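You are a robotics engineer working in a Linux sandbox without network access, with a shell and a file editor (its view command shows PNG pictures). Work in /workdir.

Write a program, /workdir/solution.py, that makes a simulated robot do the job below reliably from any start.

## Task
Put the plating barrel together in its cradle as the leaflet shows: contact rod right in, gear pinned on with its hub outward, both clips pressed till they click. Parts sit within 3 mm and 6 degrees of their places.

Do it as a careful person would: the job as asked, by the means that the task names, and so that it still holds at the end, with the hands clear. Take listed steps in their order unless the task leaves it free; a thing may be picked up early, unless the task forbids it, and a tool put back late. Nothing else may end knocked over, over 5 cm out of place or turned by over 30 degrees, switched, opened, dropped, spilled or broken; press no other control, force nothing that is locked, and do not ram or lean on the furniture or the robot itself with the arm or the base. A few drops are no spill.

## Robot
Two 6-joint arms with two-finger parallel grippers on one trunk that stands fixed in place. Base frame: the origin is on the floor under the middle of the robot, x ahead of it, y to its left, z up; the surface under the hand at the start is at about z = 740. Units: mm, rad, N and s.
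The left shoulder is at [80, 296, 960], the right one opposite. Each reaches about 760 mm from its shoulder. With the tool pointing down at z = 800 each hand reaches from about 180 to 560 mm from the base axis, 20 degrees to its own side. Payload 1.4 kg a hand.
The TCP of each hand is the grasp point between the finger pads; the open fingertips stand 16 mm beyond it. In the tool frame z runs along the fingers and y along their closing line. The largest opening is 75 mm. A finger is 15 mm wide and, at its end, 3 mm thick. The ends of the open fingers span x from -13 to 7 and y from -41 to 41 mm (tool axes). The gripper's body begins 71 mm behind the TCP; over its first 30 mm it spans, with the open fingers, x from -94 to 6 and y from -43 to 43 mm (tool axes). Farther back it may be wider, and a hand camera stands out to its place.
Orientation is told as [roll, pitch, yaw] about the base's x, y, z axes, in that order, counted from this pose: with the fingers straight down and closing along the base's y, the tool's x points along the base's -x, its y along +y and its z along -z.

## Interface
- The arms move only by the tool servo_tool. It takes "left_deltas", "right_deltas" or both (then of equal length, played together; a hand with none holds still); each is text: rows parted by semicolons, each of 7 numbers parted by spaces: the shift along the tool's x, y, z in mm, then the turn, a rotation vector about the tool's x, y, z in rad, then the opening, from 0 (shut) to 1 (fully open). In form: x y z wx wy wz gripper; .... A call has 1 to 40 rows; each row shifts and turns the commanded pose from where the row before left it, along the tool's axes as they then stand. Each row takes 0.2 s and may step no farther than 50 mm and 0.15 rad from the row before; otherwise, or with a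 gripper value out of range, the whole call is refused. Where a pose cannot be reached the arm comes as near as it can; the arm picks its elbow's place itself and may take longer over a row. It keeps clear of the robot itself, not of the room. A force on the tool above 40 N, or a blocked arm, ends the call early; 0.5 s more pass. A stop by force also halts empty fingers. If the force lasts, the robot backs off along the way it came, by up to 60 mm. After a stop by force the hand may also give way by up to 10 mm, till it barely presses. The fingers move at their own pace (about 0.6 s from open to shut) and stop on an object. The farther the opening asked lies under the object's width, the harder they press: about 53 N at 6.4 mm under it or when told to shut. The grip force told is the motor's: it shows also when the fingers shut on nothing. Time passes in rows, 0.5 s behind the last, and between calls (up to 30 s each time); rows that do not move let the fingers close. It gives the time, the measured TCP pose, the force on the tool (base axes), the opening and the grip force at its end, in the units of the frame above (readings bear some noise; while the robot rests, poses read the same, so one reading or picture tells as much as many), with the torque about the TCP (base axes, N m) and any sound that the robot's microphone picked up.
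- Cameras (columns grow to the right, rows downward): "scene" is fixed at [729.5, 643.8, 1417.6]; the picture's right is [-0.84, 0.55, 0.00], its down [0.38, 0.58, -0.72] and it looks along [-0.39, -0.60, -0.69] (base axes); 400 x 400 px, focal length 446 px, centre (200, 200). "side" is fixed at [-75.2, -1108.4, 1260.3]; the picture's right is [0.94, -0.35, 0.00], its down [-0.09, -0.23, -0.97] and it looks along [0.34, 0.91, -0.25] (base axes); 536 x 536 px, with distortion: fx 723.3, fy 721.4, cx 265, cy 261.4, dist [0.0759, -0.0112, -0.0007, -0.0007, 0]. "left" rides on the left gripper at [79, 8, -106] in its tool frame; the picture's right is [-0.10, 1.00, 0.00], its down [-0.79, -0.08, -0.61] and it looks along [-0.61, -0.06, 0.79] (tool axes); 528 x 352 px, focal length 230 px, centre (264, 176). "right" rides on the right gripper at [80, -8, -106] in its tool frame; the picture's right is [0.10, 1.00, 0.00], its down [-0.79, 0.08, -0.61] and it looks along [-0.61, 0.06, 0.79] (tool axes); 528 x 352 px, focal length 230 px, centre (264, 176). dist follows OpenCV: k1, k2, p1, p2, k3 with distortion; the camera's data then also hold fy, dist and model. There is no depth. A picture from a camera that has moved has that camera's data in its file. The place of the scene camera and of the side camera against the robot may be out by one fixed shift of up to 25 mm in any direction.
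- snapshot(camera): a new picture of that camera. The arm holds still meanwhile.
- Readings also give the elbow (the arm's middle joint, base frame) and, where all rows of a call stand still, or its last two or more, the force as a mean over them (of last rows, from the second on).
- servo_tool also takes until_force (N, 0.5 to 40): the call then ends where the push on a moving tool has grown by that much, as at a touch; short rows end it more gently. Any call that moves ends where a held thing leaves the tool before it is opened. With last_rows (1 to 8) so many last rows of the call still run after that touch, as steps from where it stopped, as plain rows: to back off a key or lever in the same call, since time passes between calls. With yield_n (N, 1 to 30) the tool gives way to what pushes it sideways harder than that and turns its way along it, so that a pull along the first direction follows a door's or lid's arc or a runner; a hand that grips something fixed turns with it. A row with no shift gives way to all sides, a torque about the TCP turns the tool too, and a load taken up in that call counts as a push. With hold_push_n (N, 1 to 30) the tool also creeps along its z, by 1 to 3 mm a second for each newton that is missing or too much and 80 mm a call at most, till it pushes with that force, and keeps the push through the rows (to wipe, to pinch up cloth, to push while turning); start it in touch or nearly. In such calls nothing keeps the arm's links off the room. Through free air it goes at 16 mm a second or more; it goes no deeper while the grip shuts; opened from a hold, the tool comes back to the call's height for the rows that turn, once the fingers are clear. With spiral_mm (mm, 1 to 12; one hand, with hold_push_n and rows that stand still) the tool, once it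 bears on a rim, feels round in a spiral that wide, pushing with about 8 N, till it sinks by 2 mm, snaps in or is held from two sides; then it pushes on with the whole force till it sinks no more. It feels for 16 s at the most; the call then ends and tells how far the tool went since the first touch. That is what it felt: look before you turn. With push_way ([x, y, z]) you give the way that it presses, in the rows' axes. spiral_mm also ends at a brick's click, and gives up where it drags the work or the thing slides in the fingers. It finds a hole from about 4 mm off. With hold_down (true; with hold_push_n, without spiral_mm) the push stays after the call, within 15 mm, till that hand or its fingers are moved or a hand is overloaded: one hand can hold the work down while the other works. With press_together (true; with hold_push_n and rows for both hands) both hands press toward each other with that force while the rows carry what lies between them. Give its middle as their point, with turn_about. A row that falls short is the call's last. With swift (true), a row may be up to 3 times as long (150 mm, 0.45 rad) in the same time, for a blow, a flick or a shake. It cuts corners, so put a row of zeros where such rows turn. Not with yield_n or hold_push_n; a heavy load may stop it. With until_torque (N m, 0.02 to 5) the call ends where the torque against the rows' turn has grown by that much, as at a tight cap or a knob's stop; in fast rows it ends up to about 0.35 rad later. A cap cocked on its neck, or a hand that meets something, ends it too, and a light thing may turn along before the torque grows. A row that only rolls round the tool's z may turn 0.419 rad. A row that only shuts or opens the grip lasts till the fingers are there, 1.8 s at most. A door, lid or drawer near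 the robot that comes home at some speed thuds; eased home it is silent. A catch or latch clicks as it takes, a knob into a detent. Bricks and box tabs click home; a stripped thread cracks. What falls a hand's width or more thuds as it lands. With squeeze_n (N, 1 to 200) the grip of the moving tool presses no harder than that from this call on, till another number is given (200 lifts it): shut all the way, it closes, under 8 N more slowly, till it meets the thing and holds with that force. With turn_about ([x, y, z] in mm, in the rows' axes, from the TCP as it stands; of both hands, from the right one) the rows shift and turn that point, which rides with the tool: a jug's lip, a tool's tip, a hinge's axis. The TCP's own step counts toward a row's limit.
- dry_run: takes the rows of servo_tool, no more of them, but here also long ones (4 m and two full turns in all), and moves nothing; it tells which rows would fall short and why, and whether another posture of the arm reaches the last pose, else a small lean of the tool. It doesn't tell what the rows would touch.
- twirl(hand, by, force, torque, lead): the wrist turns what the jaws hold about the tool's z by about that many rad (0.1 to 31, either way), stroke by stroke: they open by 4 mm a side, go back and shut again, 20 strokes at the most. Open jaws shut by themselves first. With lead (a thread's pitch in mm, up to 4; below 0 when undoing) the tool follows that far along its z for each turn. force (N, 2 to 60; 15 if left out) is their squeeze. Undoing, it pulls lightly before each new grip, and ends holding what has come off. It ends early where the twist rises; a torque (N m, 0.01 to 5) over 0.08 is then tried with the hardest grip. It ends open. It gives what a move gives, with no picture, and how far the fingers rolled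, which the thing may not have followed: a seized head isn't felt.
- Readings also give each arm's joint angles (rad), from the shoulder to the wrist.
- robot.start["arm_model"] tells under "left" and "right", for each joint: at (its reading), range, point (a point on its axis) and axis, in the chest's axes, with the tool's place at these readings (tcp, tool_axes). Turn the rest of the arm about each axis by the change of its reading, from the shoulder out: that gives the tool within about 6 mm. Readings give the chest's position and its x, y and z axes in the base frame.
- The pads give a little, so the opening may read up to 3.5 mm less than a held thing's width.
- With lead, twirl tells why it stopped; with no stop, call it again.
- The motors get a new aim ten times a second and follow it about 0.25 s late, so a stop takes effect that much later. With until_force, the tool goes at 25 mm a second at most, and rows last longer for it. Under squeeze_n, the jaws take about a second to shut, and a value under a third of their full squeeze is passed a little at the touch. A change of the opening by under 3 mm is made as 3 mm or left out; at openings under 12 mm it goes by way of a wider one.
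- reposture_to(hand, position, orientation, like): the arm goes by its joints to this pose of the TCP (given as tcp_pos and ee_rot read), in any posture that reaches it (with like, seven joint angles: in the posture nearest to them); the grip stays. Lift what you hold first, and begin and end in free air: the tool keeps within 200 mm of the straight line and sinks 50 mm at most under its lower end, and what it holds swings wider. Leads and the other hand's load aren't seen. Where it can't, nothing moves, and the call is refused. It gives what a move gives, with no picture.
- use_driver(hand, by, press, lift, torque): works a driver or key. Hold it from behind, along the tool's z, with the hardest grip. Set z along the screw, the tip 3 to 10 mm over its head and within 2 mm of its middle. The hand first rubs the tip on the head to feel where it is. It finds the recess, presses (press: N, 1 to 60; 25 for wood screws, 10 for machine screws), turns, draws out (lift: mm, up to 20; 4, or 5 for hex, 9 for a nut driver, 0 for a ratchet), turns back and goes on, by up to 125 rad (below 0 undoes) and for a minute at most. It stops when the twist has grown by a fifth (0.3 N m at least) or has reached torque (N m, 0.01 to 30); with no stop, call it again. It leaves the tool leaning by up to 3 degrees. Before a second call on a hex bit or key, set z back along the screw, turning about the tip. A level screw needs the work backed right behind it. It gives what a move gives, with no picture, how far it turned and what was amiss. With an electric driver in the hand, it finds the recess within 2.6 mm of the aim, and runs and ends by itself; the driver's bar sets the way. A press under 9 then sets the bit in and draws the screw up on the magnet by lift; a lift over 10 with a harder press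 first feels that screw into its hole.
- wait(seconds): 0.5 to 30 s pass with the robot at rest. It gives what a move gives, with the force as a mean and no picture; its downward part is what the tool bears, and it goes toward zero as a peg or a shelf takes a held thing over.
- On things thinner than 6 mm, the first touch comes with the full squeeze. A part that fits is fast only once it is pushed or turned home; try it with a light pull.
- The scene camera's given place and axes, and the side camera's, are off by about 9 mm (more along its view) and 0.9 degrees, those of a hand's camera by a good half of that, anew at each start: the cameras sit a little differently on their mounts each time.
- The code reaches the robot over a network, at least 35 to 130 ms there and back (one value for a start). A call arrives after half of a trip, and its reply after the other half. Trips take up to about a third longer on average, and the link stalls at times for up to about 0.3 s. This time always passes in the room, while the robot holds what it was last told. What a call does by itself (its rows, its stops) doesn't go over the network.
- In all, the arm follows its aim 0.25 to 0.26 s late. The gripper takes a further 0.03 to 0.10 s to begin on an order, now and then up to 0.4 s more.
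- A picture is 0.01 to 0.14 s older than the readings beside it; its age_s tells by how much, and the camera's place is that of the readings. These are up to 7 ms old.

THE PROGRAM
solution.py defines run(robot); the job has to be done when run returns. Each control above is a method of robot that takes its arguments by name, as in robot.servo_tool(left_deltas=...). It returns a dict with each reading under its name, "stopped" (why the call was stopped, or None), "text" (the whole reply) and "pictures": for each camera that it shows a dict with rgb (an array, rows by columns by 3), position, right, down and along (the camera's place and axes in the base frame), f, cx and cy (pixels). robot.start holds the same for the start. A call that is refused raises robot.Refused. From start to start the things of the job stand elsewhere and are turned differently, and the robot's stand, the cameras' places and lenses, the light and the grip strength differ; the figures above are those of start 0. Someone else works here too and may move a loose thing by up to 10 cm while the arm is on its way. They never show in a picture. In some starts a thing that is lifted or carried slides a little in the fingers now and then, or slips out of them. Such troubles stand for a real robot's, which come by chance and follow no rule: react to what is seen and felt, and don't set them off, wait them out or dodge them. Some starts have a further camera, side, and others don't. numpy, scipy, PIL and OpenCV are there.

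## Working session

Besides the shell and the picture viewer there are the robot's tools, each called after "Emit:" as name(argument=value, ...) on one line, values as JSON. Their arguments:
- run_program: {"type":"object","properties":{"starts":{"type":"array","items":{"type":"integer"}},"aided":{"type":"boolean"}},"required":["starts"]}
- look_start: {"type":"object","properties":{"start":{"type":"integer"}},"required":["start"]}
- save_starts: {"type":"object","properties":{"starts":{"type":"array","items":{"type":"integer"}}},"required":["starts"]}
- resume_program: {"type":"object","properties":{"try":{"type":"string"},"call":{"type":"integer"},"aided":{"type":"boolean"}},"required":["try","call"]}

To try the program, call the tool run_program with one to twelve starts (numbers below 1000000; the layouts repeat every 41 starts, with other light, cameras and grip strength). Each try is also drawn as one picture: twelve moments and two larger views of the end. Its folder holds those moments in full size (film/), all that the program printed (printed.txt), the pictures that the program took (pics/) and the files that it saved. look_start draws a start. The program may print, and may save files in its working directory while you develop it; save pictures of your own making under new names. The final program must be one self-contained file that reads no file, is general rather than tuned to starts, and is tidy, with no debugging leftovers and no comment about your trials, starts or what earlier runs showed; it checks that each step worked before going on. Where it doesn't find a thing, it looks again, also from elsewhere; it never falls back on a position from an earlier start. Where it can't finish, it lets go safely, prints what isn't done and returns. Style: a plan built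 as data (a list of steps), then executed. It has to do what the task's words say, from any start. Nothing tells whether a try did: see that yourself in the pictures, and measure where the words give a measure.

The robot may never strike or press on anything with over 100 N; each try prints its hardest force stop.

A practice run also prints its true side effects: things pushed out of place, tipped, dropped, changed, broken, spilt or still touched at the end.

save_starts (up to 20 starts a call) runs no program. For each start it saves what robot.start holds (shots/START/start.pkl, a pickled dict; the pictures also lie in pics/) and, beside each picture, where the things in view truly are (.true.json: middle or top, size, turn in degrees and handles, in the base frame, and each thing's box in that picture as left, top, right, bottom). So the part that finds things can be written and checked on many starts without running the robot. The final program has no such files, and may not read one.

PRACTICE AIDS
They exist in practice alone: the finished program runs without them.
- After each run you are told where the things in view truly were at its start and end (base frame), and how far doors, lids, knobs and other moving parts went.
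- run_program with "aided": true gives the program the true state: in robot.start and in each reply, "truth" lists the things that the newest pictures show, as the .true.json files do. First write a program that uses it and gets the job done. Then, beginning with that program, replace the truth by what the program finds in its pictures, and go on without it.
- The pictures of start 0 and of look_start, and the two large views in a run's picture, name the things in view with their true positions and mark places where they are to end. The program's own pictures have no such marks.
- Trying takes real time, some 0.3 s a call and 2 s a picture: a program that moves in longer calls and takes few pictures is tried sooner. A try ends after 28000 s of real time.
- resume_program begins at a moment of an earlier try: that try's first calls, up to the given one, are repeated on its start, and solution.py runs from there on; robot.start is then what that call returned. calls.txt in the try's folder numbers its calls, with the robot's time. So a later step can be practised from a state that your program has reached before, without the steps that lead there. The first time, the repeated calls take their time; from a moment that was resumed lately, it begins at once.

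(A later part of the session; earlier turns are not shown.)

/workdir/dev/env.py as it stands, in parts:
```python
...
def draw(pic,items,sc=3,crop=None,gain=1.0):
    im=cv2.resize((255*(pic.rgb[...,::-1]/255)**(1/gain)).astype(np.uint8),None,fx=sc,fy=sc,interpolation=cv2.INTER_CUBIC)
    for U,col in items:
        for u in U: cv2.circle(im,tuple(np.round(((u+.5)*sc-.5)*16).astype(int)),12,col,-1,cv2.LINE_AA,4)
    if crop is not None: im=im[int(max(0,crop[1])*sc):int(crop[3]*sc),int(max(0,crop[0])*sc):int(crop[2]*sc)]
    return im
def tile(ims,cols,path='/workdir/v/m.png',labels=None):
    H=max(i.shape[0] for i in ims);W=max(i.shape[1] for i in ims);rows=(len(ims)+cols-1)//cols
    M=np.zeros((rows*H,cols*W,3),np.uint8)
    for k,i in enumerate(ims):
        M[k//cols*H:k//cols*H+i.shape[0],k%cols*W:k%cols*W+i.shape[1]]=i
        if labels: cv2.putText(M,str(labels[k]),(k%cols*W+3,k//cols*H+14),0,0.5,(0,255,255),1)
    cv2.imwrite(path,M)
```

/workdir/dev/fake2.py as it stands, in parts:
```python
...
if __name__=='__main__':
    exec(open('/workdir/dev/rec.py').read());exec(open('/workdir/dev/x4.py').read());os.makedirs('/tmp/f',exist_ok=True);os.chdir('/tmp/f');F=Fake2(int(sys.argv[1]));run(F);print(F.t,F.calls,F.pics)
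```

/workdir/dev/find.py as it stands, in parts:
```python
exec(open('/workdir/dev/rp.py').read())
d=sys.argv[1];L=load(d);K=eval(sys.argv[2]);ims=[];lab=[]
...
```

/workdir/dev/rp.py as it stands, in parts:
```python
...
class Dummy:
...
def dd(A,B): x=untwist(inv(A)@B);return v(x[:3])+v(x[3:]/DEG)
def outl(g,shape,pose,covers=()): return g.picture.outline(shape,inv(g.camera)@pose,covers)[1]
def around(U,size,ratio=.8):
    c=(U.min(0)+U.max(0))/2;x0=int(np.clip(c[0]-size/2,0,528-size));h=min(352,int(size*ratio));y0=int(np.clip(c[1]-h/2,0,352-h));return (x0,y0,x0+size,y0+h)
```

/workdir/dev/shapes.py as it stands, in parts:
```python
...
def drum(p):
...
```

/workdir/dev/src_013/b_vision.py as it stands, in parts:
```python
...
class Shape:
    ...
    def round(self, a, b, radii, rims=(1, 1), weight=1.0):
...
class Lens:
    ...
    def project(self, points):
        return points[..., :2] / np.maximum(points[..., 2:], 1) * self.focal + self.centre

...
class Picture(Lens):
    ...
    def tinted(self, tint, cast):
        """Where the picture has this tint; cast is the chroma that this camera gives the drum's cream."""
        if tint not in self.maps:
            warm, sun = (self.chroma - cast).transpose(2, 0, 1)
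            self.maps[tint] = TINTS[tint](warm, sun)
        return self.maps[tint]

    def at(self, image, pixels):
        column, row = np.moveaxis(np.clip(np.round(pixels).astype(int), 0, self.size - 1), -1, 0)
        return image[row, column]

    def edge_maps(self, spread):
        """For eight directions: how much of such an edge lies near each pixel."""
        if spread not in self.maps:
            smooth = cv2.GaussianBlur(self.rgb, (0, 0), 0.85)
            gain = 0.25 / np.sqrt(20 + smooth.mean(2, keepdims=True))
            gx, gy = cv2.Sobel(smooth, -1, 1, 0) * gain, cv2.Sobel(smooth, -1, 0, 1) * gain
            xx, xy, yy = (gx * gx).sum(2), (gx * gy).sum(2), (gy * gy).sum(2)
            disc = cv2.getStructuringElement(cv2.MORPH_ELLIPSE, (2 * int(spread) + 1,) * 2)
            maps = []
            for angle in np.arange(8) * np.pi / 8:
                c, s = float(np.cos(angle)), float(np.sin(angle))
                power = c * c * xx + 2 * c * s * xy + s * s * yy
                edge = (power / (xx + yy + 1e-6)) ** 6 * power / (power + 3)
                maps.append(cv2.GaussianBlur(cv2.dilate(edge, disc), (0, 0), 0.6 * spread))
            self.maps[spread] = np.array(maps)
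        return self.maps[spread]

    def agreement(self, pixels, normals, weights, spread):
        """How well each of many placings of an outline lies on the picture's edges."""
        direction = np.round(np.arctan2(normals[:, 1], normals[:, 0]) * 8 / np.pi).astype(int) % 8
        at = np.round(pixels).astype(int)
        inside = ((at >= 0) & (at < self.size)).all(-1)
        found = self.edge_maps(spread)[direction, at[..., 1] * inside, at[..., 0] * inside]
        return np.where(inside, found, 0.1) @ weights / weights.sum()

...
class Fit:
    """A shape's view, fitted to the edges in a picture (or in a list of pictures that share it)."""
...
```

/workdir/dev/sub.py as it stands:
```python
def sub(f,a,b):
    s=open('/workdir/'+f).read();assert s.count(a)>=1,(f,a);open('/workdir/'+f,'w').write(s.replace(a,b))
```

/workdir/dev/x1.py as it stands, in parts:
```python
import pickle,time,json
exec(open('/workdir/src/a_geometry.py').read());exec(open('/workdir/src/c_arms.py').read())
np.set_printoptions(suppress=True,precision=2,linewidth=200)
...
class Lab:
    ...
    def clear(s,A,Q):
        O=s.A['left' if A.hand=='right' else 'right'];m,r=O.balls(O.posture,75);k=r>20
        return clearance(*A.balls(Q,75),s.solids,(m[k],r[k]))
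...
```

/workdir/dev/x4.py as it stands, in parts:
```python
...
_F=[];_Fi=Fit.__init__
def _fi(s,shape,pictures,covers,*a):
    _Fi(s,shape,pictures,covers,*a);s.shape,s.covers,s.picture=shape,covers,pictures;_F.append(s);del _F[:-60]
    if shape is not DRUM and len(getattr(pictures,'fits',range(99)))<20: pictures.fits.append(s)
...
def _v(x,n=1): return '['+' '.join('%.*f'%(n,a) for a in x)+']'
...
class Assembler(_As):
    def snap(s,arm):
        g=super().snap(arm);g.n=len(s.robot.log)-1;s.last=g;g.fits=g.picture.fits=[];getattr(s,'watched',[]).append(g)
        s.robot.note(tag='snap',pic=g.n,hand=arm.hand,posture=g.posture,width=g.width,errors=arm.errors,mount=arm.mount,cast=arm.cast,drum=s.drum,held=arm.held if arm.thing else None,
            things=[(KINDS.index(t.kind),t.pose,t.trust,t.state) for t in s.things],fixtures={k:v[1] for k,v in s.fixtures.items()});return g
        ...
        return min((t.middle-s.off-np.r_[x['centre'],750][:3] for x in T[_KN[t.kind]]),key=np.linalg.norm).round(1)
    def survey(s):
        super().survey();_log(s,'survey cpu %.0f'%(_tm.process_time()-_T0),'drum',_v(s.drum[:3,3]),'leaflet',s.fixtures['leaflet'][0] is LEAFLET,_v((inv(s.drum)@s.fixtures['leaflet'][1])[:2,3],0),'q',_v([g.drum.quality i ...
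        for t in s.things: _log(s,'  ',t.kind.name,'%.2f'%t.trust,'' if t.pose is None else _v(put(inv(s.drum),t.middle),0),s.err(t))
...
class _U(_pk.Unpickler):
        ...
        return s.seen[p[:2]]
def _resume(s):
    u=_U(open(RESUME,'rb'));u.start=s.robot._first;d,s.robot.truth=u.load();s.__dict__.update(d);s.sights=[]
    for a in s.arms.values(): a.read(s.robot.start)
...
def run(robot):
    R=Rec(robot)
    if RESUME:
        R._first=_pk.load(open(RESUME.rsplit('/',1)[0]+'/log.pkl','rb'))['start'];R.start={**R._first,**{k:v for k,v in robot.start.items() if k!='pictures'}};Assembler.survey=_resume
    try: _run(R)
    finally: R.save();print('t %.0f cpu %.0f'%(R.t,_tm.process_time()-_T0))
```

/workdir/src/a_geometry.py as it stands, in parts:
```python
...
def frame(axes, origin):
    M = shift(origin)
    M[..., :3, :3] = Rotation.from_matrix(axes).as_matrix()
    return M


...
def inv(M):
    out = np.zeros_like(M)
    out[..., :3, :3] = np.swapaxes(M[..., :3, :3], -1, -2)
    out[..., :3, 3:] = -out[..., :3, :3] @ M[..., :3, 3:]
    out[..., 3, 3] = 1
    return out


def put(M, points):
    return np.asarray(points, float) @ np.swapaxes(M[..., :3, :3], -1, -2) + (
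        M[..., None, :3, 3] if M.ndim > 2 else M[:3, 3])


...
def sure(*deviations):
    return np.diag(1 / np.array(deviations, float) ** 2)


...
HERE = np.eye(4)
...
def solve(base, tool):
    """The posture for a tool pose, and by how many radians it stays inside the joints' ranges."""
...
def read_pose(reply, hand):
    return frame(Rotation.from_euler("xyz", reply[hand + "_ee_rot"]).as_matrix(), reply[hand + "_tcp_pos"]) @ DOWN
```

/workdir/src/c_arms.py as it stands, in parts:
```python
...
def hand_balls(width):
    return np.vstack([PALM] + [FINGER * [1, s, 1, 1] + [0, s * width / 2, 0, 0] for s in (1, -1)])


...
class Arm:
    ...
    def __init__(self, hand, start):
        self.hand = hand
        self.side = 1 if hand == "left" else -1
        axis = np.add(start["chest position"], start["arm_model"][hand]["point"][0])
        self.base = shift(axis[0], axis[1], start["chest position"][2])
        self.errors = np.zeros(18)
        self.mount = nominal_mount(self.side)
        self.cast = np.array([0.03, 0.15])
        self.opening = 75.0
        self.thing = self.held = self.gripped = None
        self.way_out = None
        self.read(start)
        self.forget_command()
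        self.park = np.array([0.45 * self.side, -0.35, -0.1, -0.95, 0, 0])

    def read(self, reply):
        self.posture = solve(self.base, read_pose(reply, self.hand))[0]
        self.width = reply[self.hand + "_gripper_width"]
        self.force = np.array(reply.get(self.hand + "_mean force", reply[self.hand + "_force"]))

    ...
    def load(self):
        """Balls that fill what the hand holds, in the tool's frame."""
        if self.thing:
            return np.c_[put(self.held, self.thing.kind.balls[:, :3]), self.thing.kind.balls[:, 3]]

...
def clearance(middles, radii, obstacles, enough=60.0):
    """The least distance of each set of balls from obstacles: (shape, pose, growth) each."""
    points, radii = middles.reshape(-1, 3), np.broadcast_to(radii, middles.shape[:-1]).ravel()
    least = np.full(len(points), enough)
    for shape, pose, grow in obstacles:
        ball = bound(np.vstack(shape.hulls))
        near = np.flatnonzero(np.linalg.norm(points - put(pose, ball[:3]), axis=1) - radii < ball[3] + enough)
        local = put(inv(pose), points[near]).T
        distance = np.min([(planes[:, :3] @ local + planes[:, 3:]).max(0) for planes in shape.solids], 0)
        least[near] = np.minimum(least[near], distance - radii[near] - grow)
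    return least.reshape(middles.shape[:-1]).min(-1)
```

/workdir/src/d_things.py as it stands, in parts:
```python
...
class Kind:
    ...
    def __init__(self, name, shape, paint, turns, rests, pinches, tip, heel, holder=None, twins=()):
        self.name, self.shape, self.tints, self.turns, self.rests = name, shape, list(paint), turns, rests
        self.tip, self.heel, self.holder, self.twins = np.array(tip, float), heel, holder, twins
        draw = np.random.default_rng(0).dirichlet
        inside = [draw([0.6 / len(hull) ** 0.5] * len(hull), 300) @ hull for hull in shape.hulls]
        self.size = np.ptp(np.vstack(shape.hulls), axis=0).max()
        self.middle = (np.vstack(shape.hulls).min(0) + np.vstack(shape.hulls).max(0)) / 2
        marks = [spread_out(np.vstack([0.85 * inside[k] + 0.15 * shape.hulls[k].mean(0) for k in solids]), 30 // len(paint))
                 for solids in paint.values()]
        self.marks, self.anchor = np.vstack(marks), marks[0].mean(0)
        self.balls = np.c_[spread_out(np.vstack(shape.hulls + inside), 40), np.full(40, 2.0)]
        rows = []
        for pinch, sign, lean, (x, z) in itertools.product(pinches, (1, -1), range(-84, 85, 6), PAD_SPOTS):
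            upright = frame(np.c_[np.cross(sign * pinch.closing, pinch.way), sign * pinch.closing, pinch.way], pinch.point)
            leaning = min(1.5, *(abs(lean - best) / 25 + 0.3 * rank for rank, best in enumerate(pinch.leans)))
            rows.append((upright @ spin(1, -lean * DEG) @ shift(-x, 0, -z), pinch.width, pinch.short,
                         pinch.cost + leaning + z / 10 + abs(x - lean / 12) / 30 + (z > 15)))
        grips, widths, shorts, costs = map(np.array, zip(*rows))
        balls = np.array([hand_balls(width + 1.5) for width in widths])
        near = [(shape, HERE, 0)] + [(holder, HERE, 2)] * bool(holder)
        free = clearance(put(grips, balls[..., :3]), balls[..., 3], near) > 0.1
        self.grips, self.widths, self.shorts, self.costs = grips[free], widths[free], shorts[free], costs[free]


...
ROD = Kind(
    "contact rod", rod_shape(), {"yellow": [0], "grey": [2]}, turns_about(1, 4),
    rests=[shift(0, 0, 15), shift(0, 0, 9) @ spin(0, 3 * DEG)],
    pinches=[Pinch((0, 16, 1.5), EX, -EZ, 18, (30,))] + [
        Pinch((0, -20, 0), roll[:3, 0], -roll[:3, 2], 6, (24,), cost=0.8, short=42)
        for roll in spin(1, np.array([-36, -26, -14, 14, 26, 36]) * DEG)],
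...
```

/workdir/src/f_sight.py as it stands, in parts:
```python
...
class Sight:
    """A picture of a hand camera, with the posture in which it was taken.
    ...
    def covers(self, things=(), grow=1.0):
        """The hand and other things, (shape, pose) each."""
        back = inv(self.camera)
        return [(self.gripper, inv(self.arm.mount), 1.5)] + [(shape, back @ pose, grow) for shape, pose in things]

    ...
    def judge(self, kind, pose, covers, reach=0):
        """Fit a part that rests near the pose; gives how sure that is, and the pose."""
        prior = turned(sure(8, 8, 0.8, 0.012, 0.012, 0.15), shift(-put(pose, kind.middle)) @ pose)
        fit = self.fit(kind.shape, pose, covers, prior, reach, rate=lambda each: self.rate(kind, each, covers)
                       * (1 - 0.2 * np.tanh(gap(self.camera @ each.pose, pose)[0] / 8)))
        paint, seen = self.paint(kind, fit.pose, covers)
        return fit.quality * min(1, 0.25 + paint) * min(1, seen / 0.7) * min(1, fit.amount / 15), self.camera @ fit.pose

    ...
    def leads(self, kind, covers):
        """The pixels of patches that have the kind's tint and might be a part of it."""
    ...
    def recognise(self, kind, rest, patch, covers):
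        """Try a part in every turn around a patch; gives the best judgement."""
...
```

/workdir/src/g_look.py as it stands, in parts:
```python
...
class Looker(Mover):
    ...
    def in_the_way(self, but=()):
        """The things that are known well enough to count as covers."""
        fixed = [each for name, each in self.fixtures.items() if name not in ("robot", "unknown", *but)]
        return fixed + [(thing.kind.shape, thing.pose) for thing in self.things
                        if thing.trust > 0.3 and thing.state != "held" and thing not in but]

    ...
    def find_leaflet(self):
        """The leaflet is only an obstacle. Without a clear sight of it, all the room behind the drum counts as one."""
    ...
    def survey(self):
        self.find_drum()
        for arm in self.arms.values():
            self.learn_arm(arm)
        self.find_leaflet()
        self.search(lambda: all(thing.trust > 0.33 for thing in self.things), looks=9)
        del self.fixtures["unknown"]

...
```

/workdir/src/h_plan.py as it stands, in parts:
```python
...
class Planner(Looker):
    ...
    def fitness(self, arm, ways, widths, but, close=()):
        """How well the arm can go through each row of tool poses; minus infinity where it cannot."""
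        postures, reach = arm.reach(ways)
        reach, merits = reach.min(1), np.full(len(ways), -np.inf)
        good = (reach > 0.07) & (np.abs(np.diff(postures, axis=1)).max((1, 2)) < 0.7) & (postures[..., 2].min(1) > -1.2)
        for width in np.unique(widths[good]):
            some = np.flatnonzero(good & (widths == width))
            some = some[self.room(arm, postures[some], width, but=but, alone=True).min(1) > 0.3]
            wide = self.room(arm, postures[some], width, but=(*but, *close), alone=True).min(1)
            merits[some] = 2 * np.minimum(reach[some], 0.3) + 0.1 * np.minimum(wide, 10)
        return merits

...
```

View /workdir/v/m1.png

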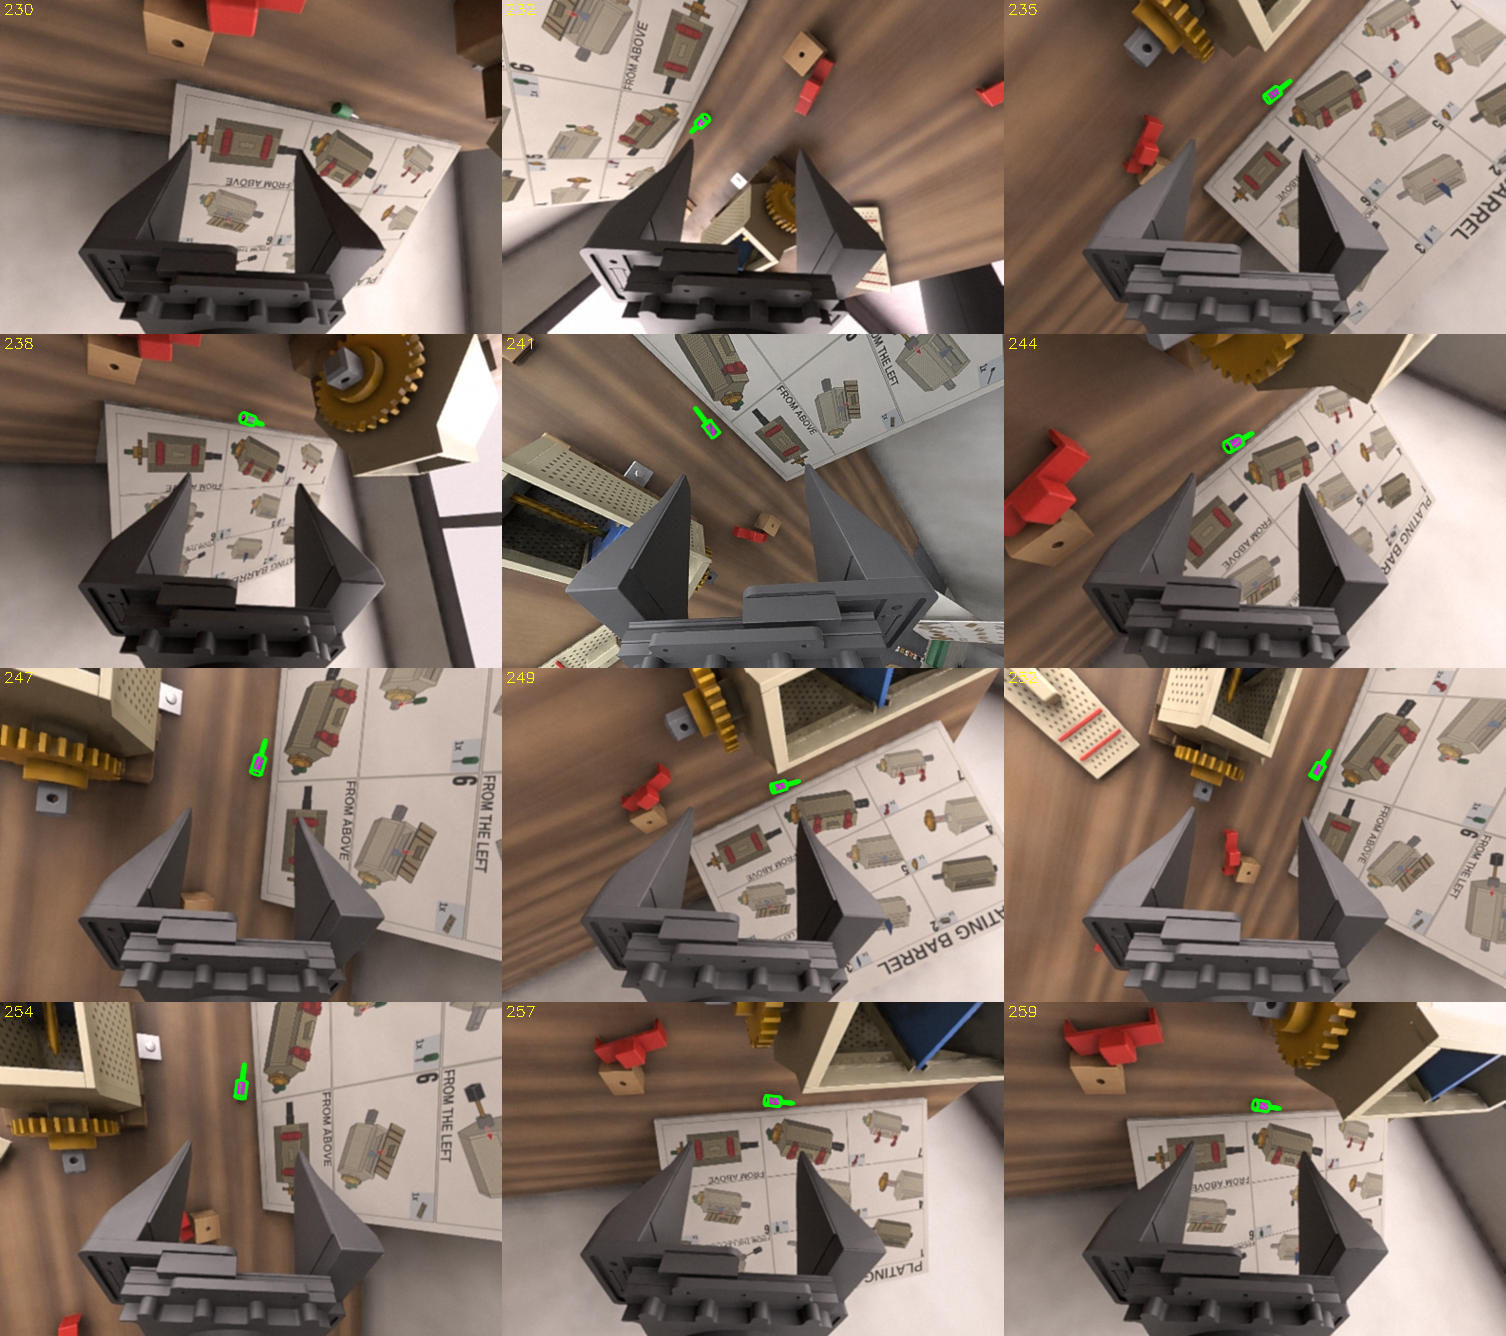

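View /workdir/v/m2.png

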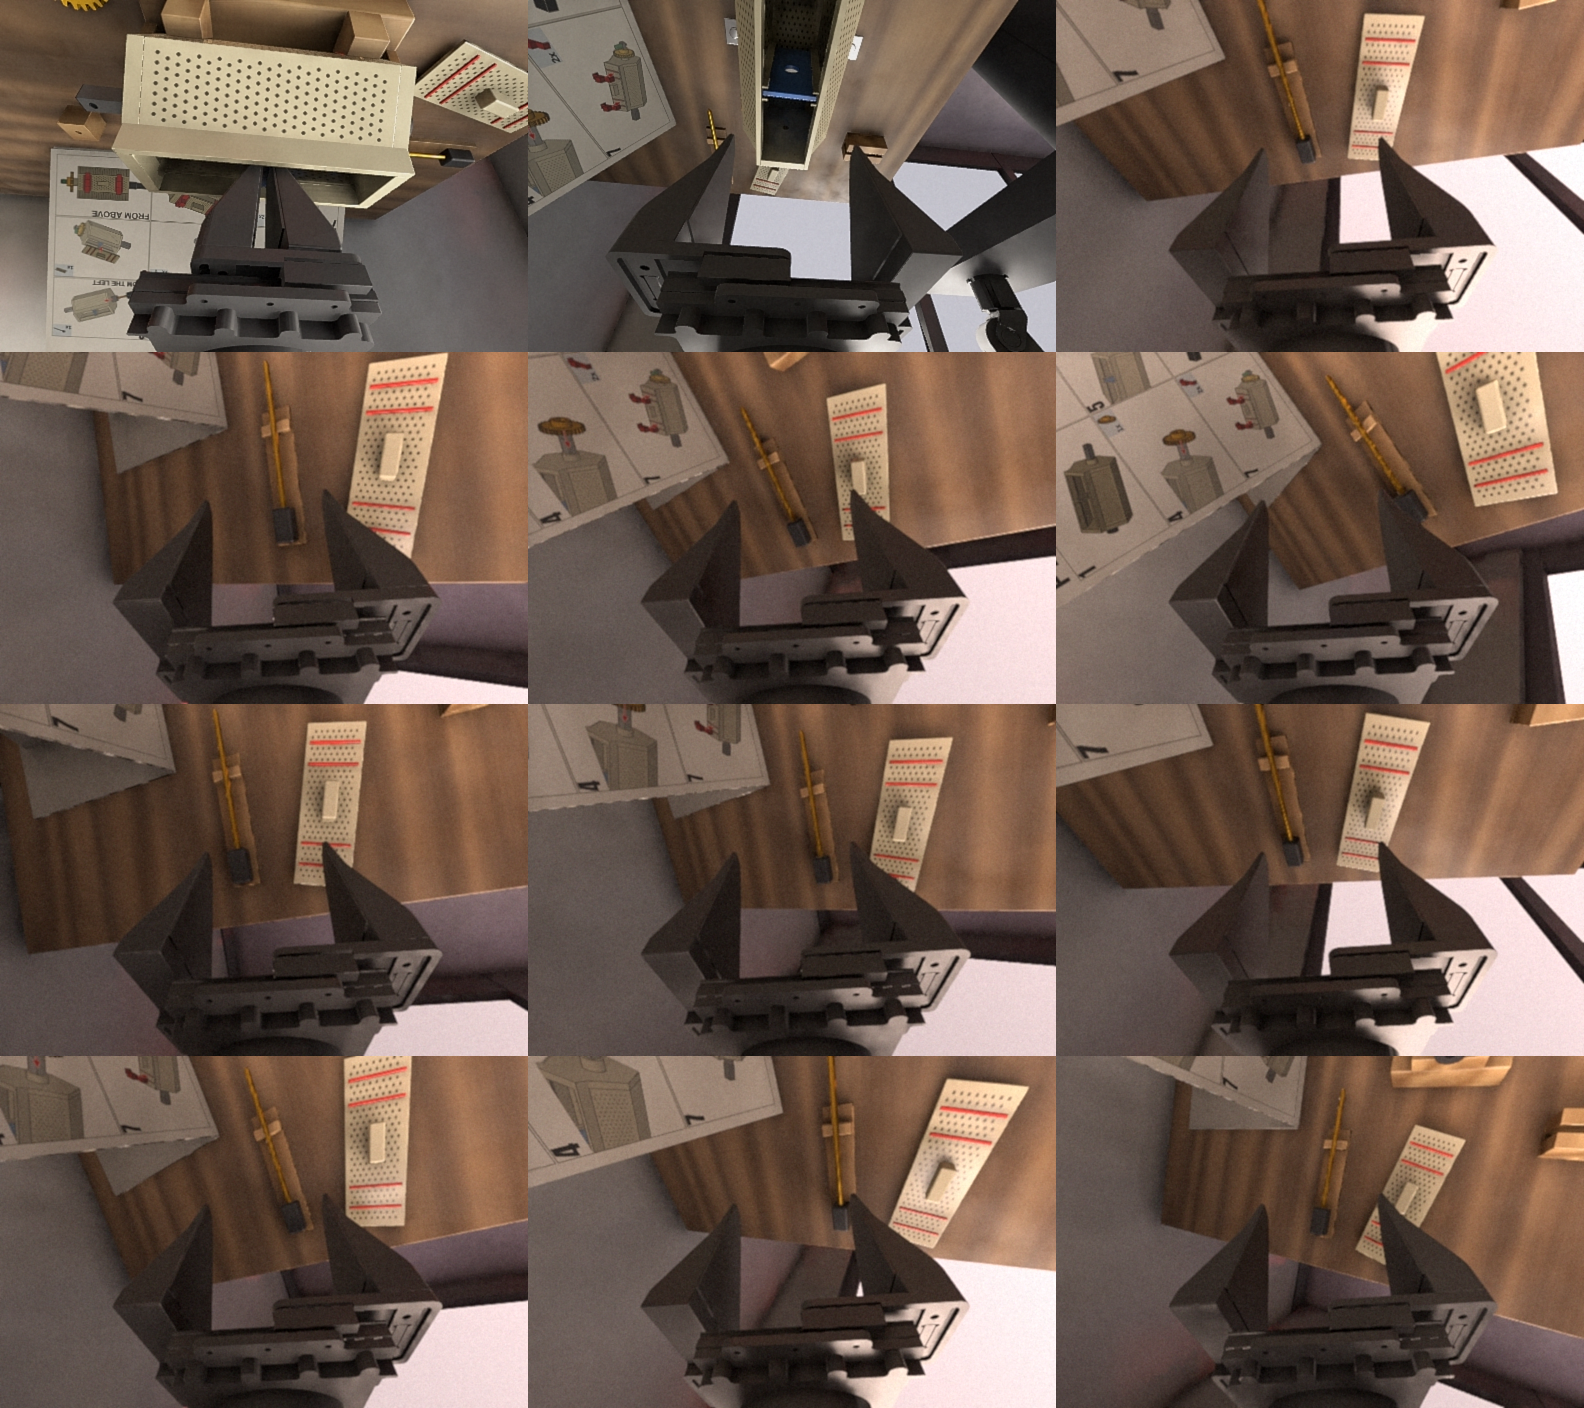

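```bash
cd /workdir; export OMP_NUM_THREADS=1; python - <<'E'
exec(open('dev/sub.py').read())
sub('src/c_arms.py','''    points, radii = middles.reshape(-1, 3), np.broadcast_to''','''    if middles.size > 300000:
        pieces = [np.array_split(each, 2) for each in (middles, np.broadcast_to(radii, middles.shape[:-1]))]
        return np.concatenate([clearance(*piece, obstacles, enough) for piece in zip(*pieces)])
    points, radii = middles.reshape(-1, 3), np.broadcast_to''')
sub('src/h_plan.py','''        postures, reach = arm.reach(ways)
        reach, merits''','''        if len(ways) > 1500:
            halves = zip(np.array_split(ways, 2), np.array_split(widths, 2))
            return np.concatenate([self.fitness(arm, *half, but, close) for half in halves])
        postures, reach = arm.reach(ways)
        reach, merits''')
sub('src/d_things.py','''        balls = np.array([hand_balls(width + 1.5) for width in widths])
        near = [(shape, HERE, 0)] + [(holder, HERE, 2)] * bool(holder)
        free = clearance(put(grips, balls[..., :3]), balls[..., 3], near) > 0.1
''','''        near, free = [(shape, HERE, 0)] + [(holder, HERE, 2)] * bool(holder), np.zeros(len(grips), bool)
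        for width in set(widths):
            balls = hand_balls(width + 1.5)
            free[widths == width] = clearance(put(grips[widths == width], balls[:, :3]), balls[:, 3], near, 1.0) > 0.1
''')
sub('src/b_vision.py','''            self.maps[spread] = np.array(maps)
''','''            self.maps[spread] = (255 * np.array(maps)).round().astype(np.uint8)
''')
sub('src/b_vision.py','np.where(inside, found, 0.1) @ weights / weights.sum()','np.where(inside, found, 25).astype(np.float32) @ weights / (255 * weights.sum())')
sub('src/g_look.py','''        self.find_leaflet()
''','''        self.find_leaflet()
        self.sights.clear()
''')
sub('dev/x4.py',"""'q',_v([g.drum.quality if g.drum else 0 for g in s.sights[2:]],2),""","""'q',s.qs,""")
sub('dev/x4.py',"    def survey(s):\n","    def find_leaflet(s): super().find_leaflet();s.qs=_v([g.drum.quality if g.drum else 0 for g in s.sights[2:]],2)\n    def survey(s):\n")
sub('dev/x4.py',"del _F[:-60]","_F[:]=[f for f in _F[-60:] if f.picture is pictures]")
sub('dev/x4.py',"getattr(s,'watched',[]).append(g)","getattr(s,'watched',[]).append(g);del getattr(s,'watched',[])[:-2]")
sub('dev/x4.py',"print('t %.0f cpu %.0f'%(R.t,_tm.process_time()-_T0))","print('t %.0f cpu %.0f MB %d'%(R.t,_tm.process_time()-_T0,__import__('resource').getrusage(0).ru_maxrss//1024))")
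E
cat > /tmp/a.py <<'E'
exec(open('/workdir/dev/rp.py').read())
import resource,json
print('import',resource.getrusage(resource.RUSAGE_SELF).ru_maxrss//1024,'MB',time.process_time())
import pickle as _pk,time as _tm
src=open('dev/x4.py').read();exec(src[src.index('_ID=['):src.index('def _resume')])
st=pickle.load(open('shots/14/start.pkl','rb'));u=_U(open('runs/014_start14/state1.pkl','rb'));u.start=st;d,_=u.load();A=Assembler(Dummy(st));A.__dict__.update(d)
def cam(p): return frame(np.c_[p['right'],p['down'],p['along']],p['position'])
a=A.arms['left'];M=inv(read_pose(st,'left'))@cam(st['pictures']['left']);t=A.things[1];ims=[]
for i in (141,143,145,150,152,157,159,162):
    p=json.load(open('runs/014_start14/pics/%d_left.json'%i));p['rgb']=cv2.imread('runs/014_start14/pics/%d_left.png'%i)[...,::-1]
    a.posture=solve(a.base,cam(p)@inv(M))[0];a.width=75;g=Sight(a,p);cov=g.covers(A.in_the_way([t]),2)
    m,q=g.judge(ROD,t.pose,cov,5);f=Fit(ROD.shape,g.picture,cov,inv(g.camera)@q,inv(g.camera)@q,sure(*[1]*3,*[.01]*3),(.5,))
    ti=g.tinted(ROD,put(f.pose,ROD.marks));print(i,'%.2f q %.2f/%.0f'%(m,f.quality,f.amount),ti[:15].mean().round(2),ti[15:].mean().round(2),dd(t.pose,q),[(len(p),'%.2f'%g.recognise(ROD,ROD.rests[0],p,cov)[0]) for p in g.leads(ROD,cov)],g.picture.at(g.picture.chroma,g.picture.project(put(f.pose,ROD.marks)))[15:].mean(0)-a.cast)
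    U=outl(g,ROD.shape,q);ims.append(draw(g.picture,[(U,(0,255,0))],2.1,around(U,178,1.2),1.3))
tile(ims,4)
E
python /tmp/a.py
```

```text
import 196 MB 2.182532205
141 0.35 q 0.35/117 1.0 1.0 [-2.8 -0.9 0.1][0.1 0.1 0.3] [(219, '0.35')] [-0.04 -0.18]
143 0.27 q 0.28/154 0.87 1.0 [-1.1 1.9 -0.3][-0.1 0.1 0.2] [(211, '0.25')] [-0.03 -0.17]
145 0.32 q 0.34/120 1.0 1.0 [-3.3 0.0 0.2][0.1 0.0 0.5] [(158, '0.32')] [-0.03 -0.2 ]
150 0.25 q 0.26/178 1.0 1.0 [-3.3 5.5 -0.0][-0.1 -0.0 1.1] [(194, '0.28')] [-0.02 -0.16]
152 0.28 q 0.24/144 1.0 1.0 [-2.2 -1.3 0.3][0.1 0.1 0.1] [(153, '0.23')] [-0.03 -0.18]
157 0.33 q 0.33/168 0.93 1.0 [-1.5 1.3 0.2][0.3 -0.1 0.5] [(187, '0.35')] [-0.04 -0.18]
159 0.33 q 0.33/99 1.0 1.0 [-2.1 -0.1 -0.0][0.0 0.1 0.3] [(230, '0.33')] [-0.04 -0.19]
162 0.33 q 0.33/151 1.0 1.0 [-1.7 1.1 0.1][0.1 0.1 0.3] [(142, '0.33')] [-0.03 -0.17]
```

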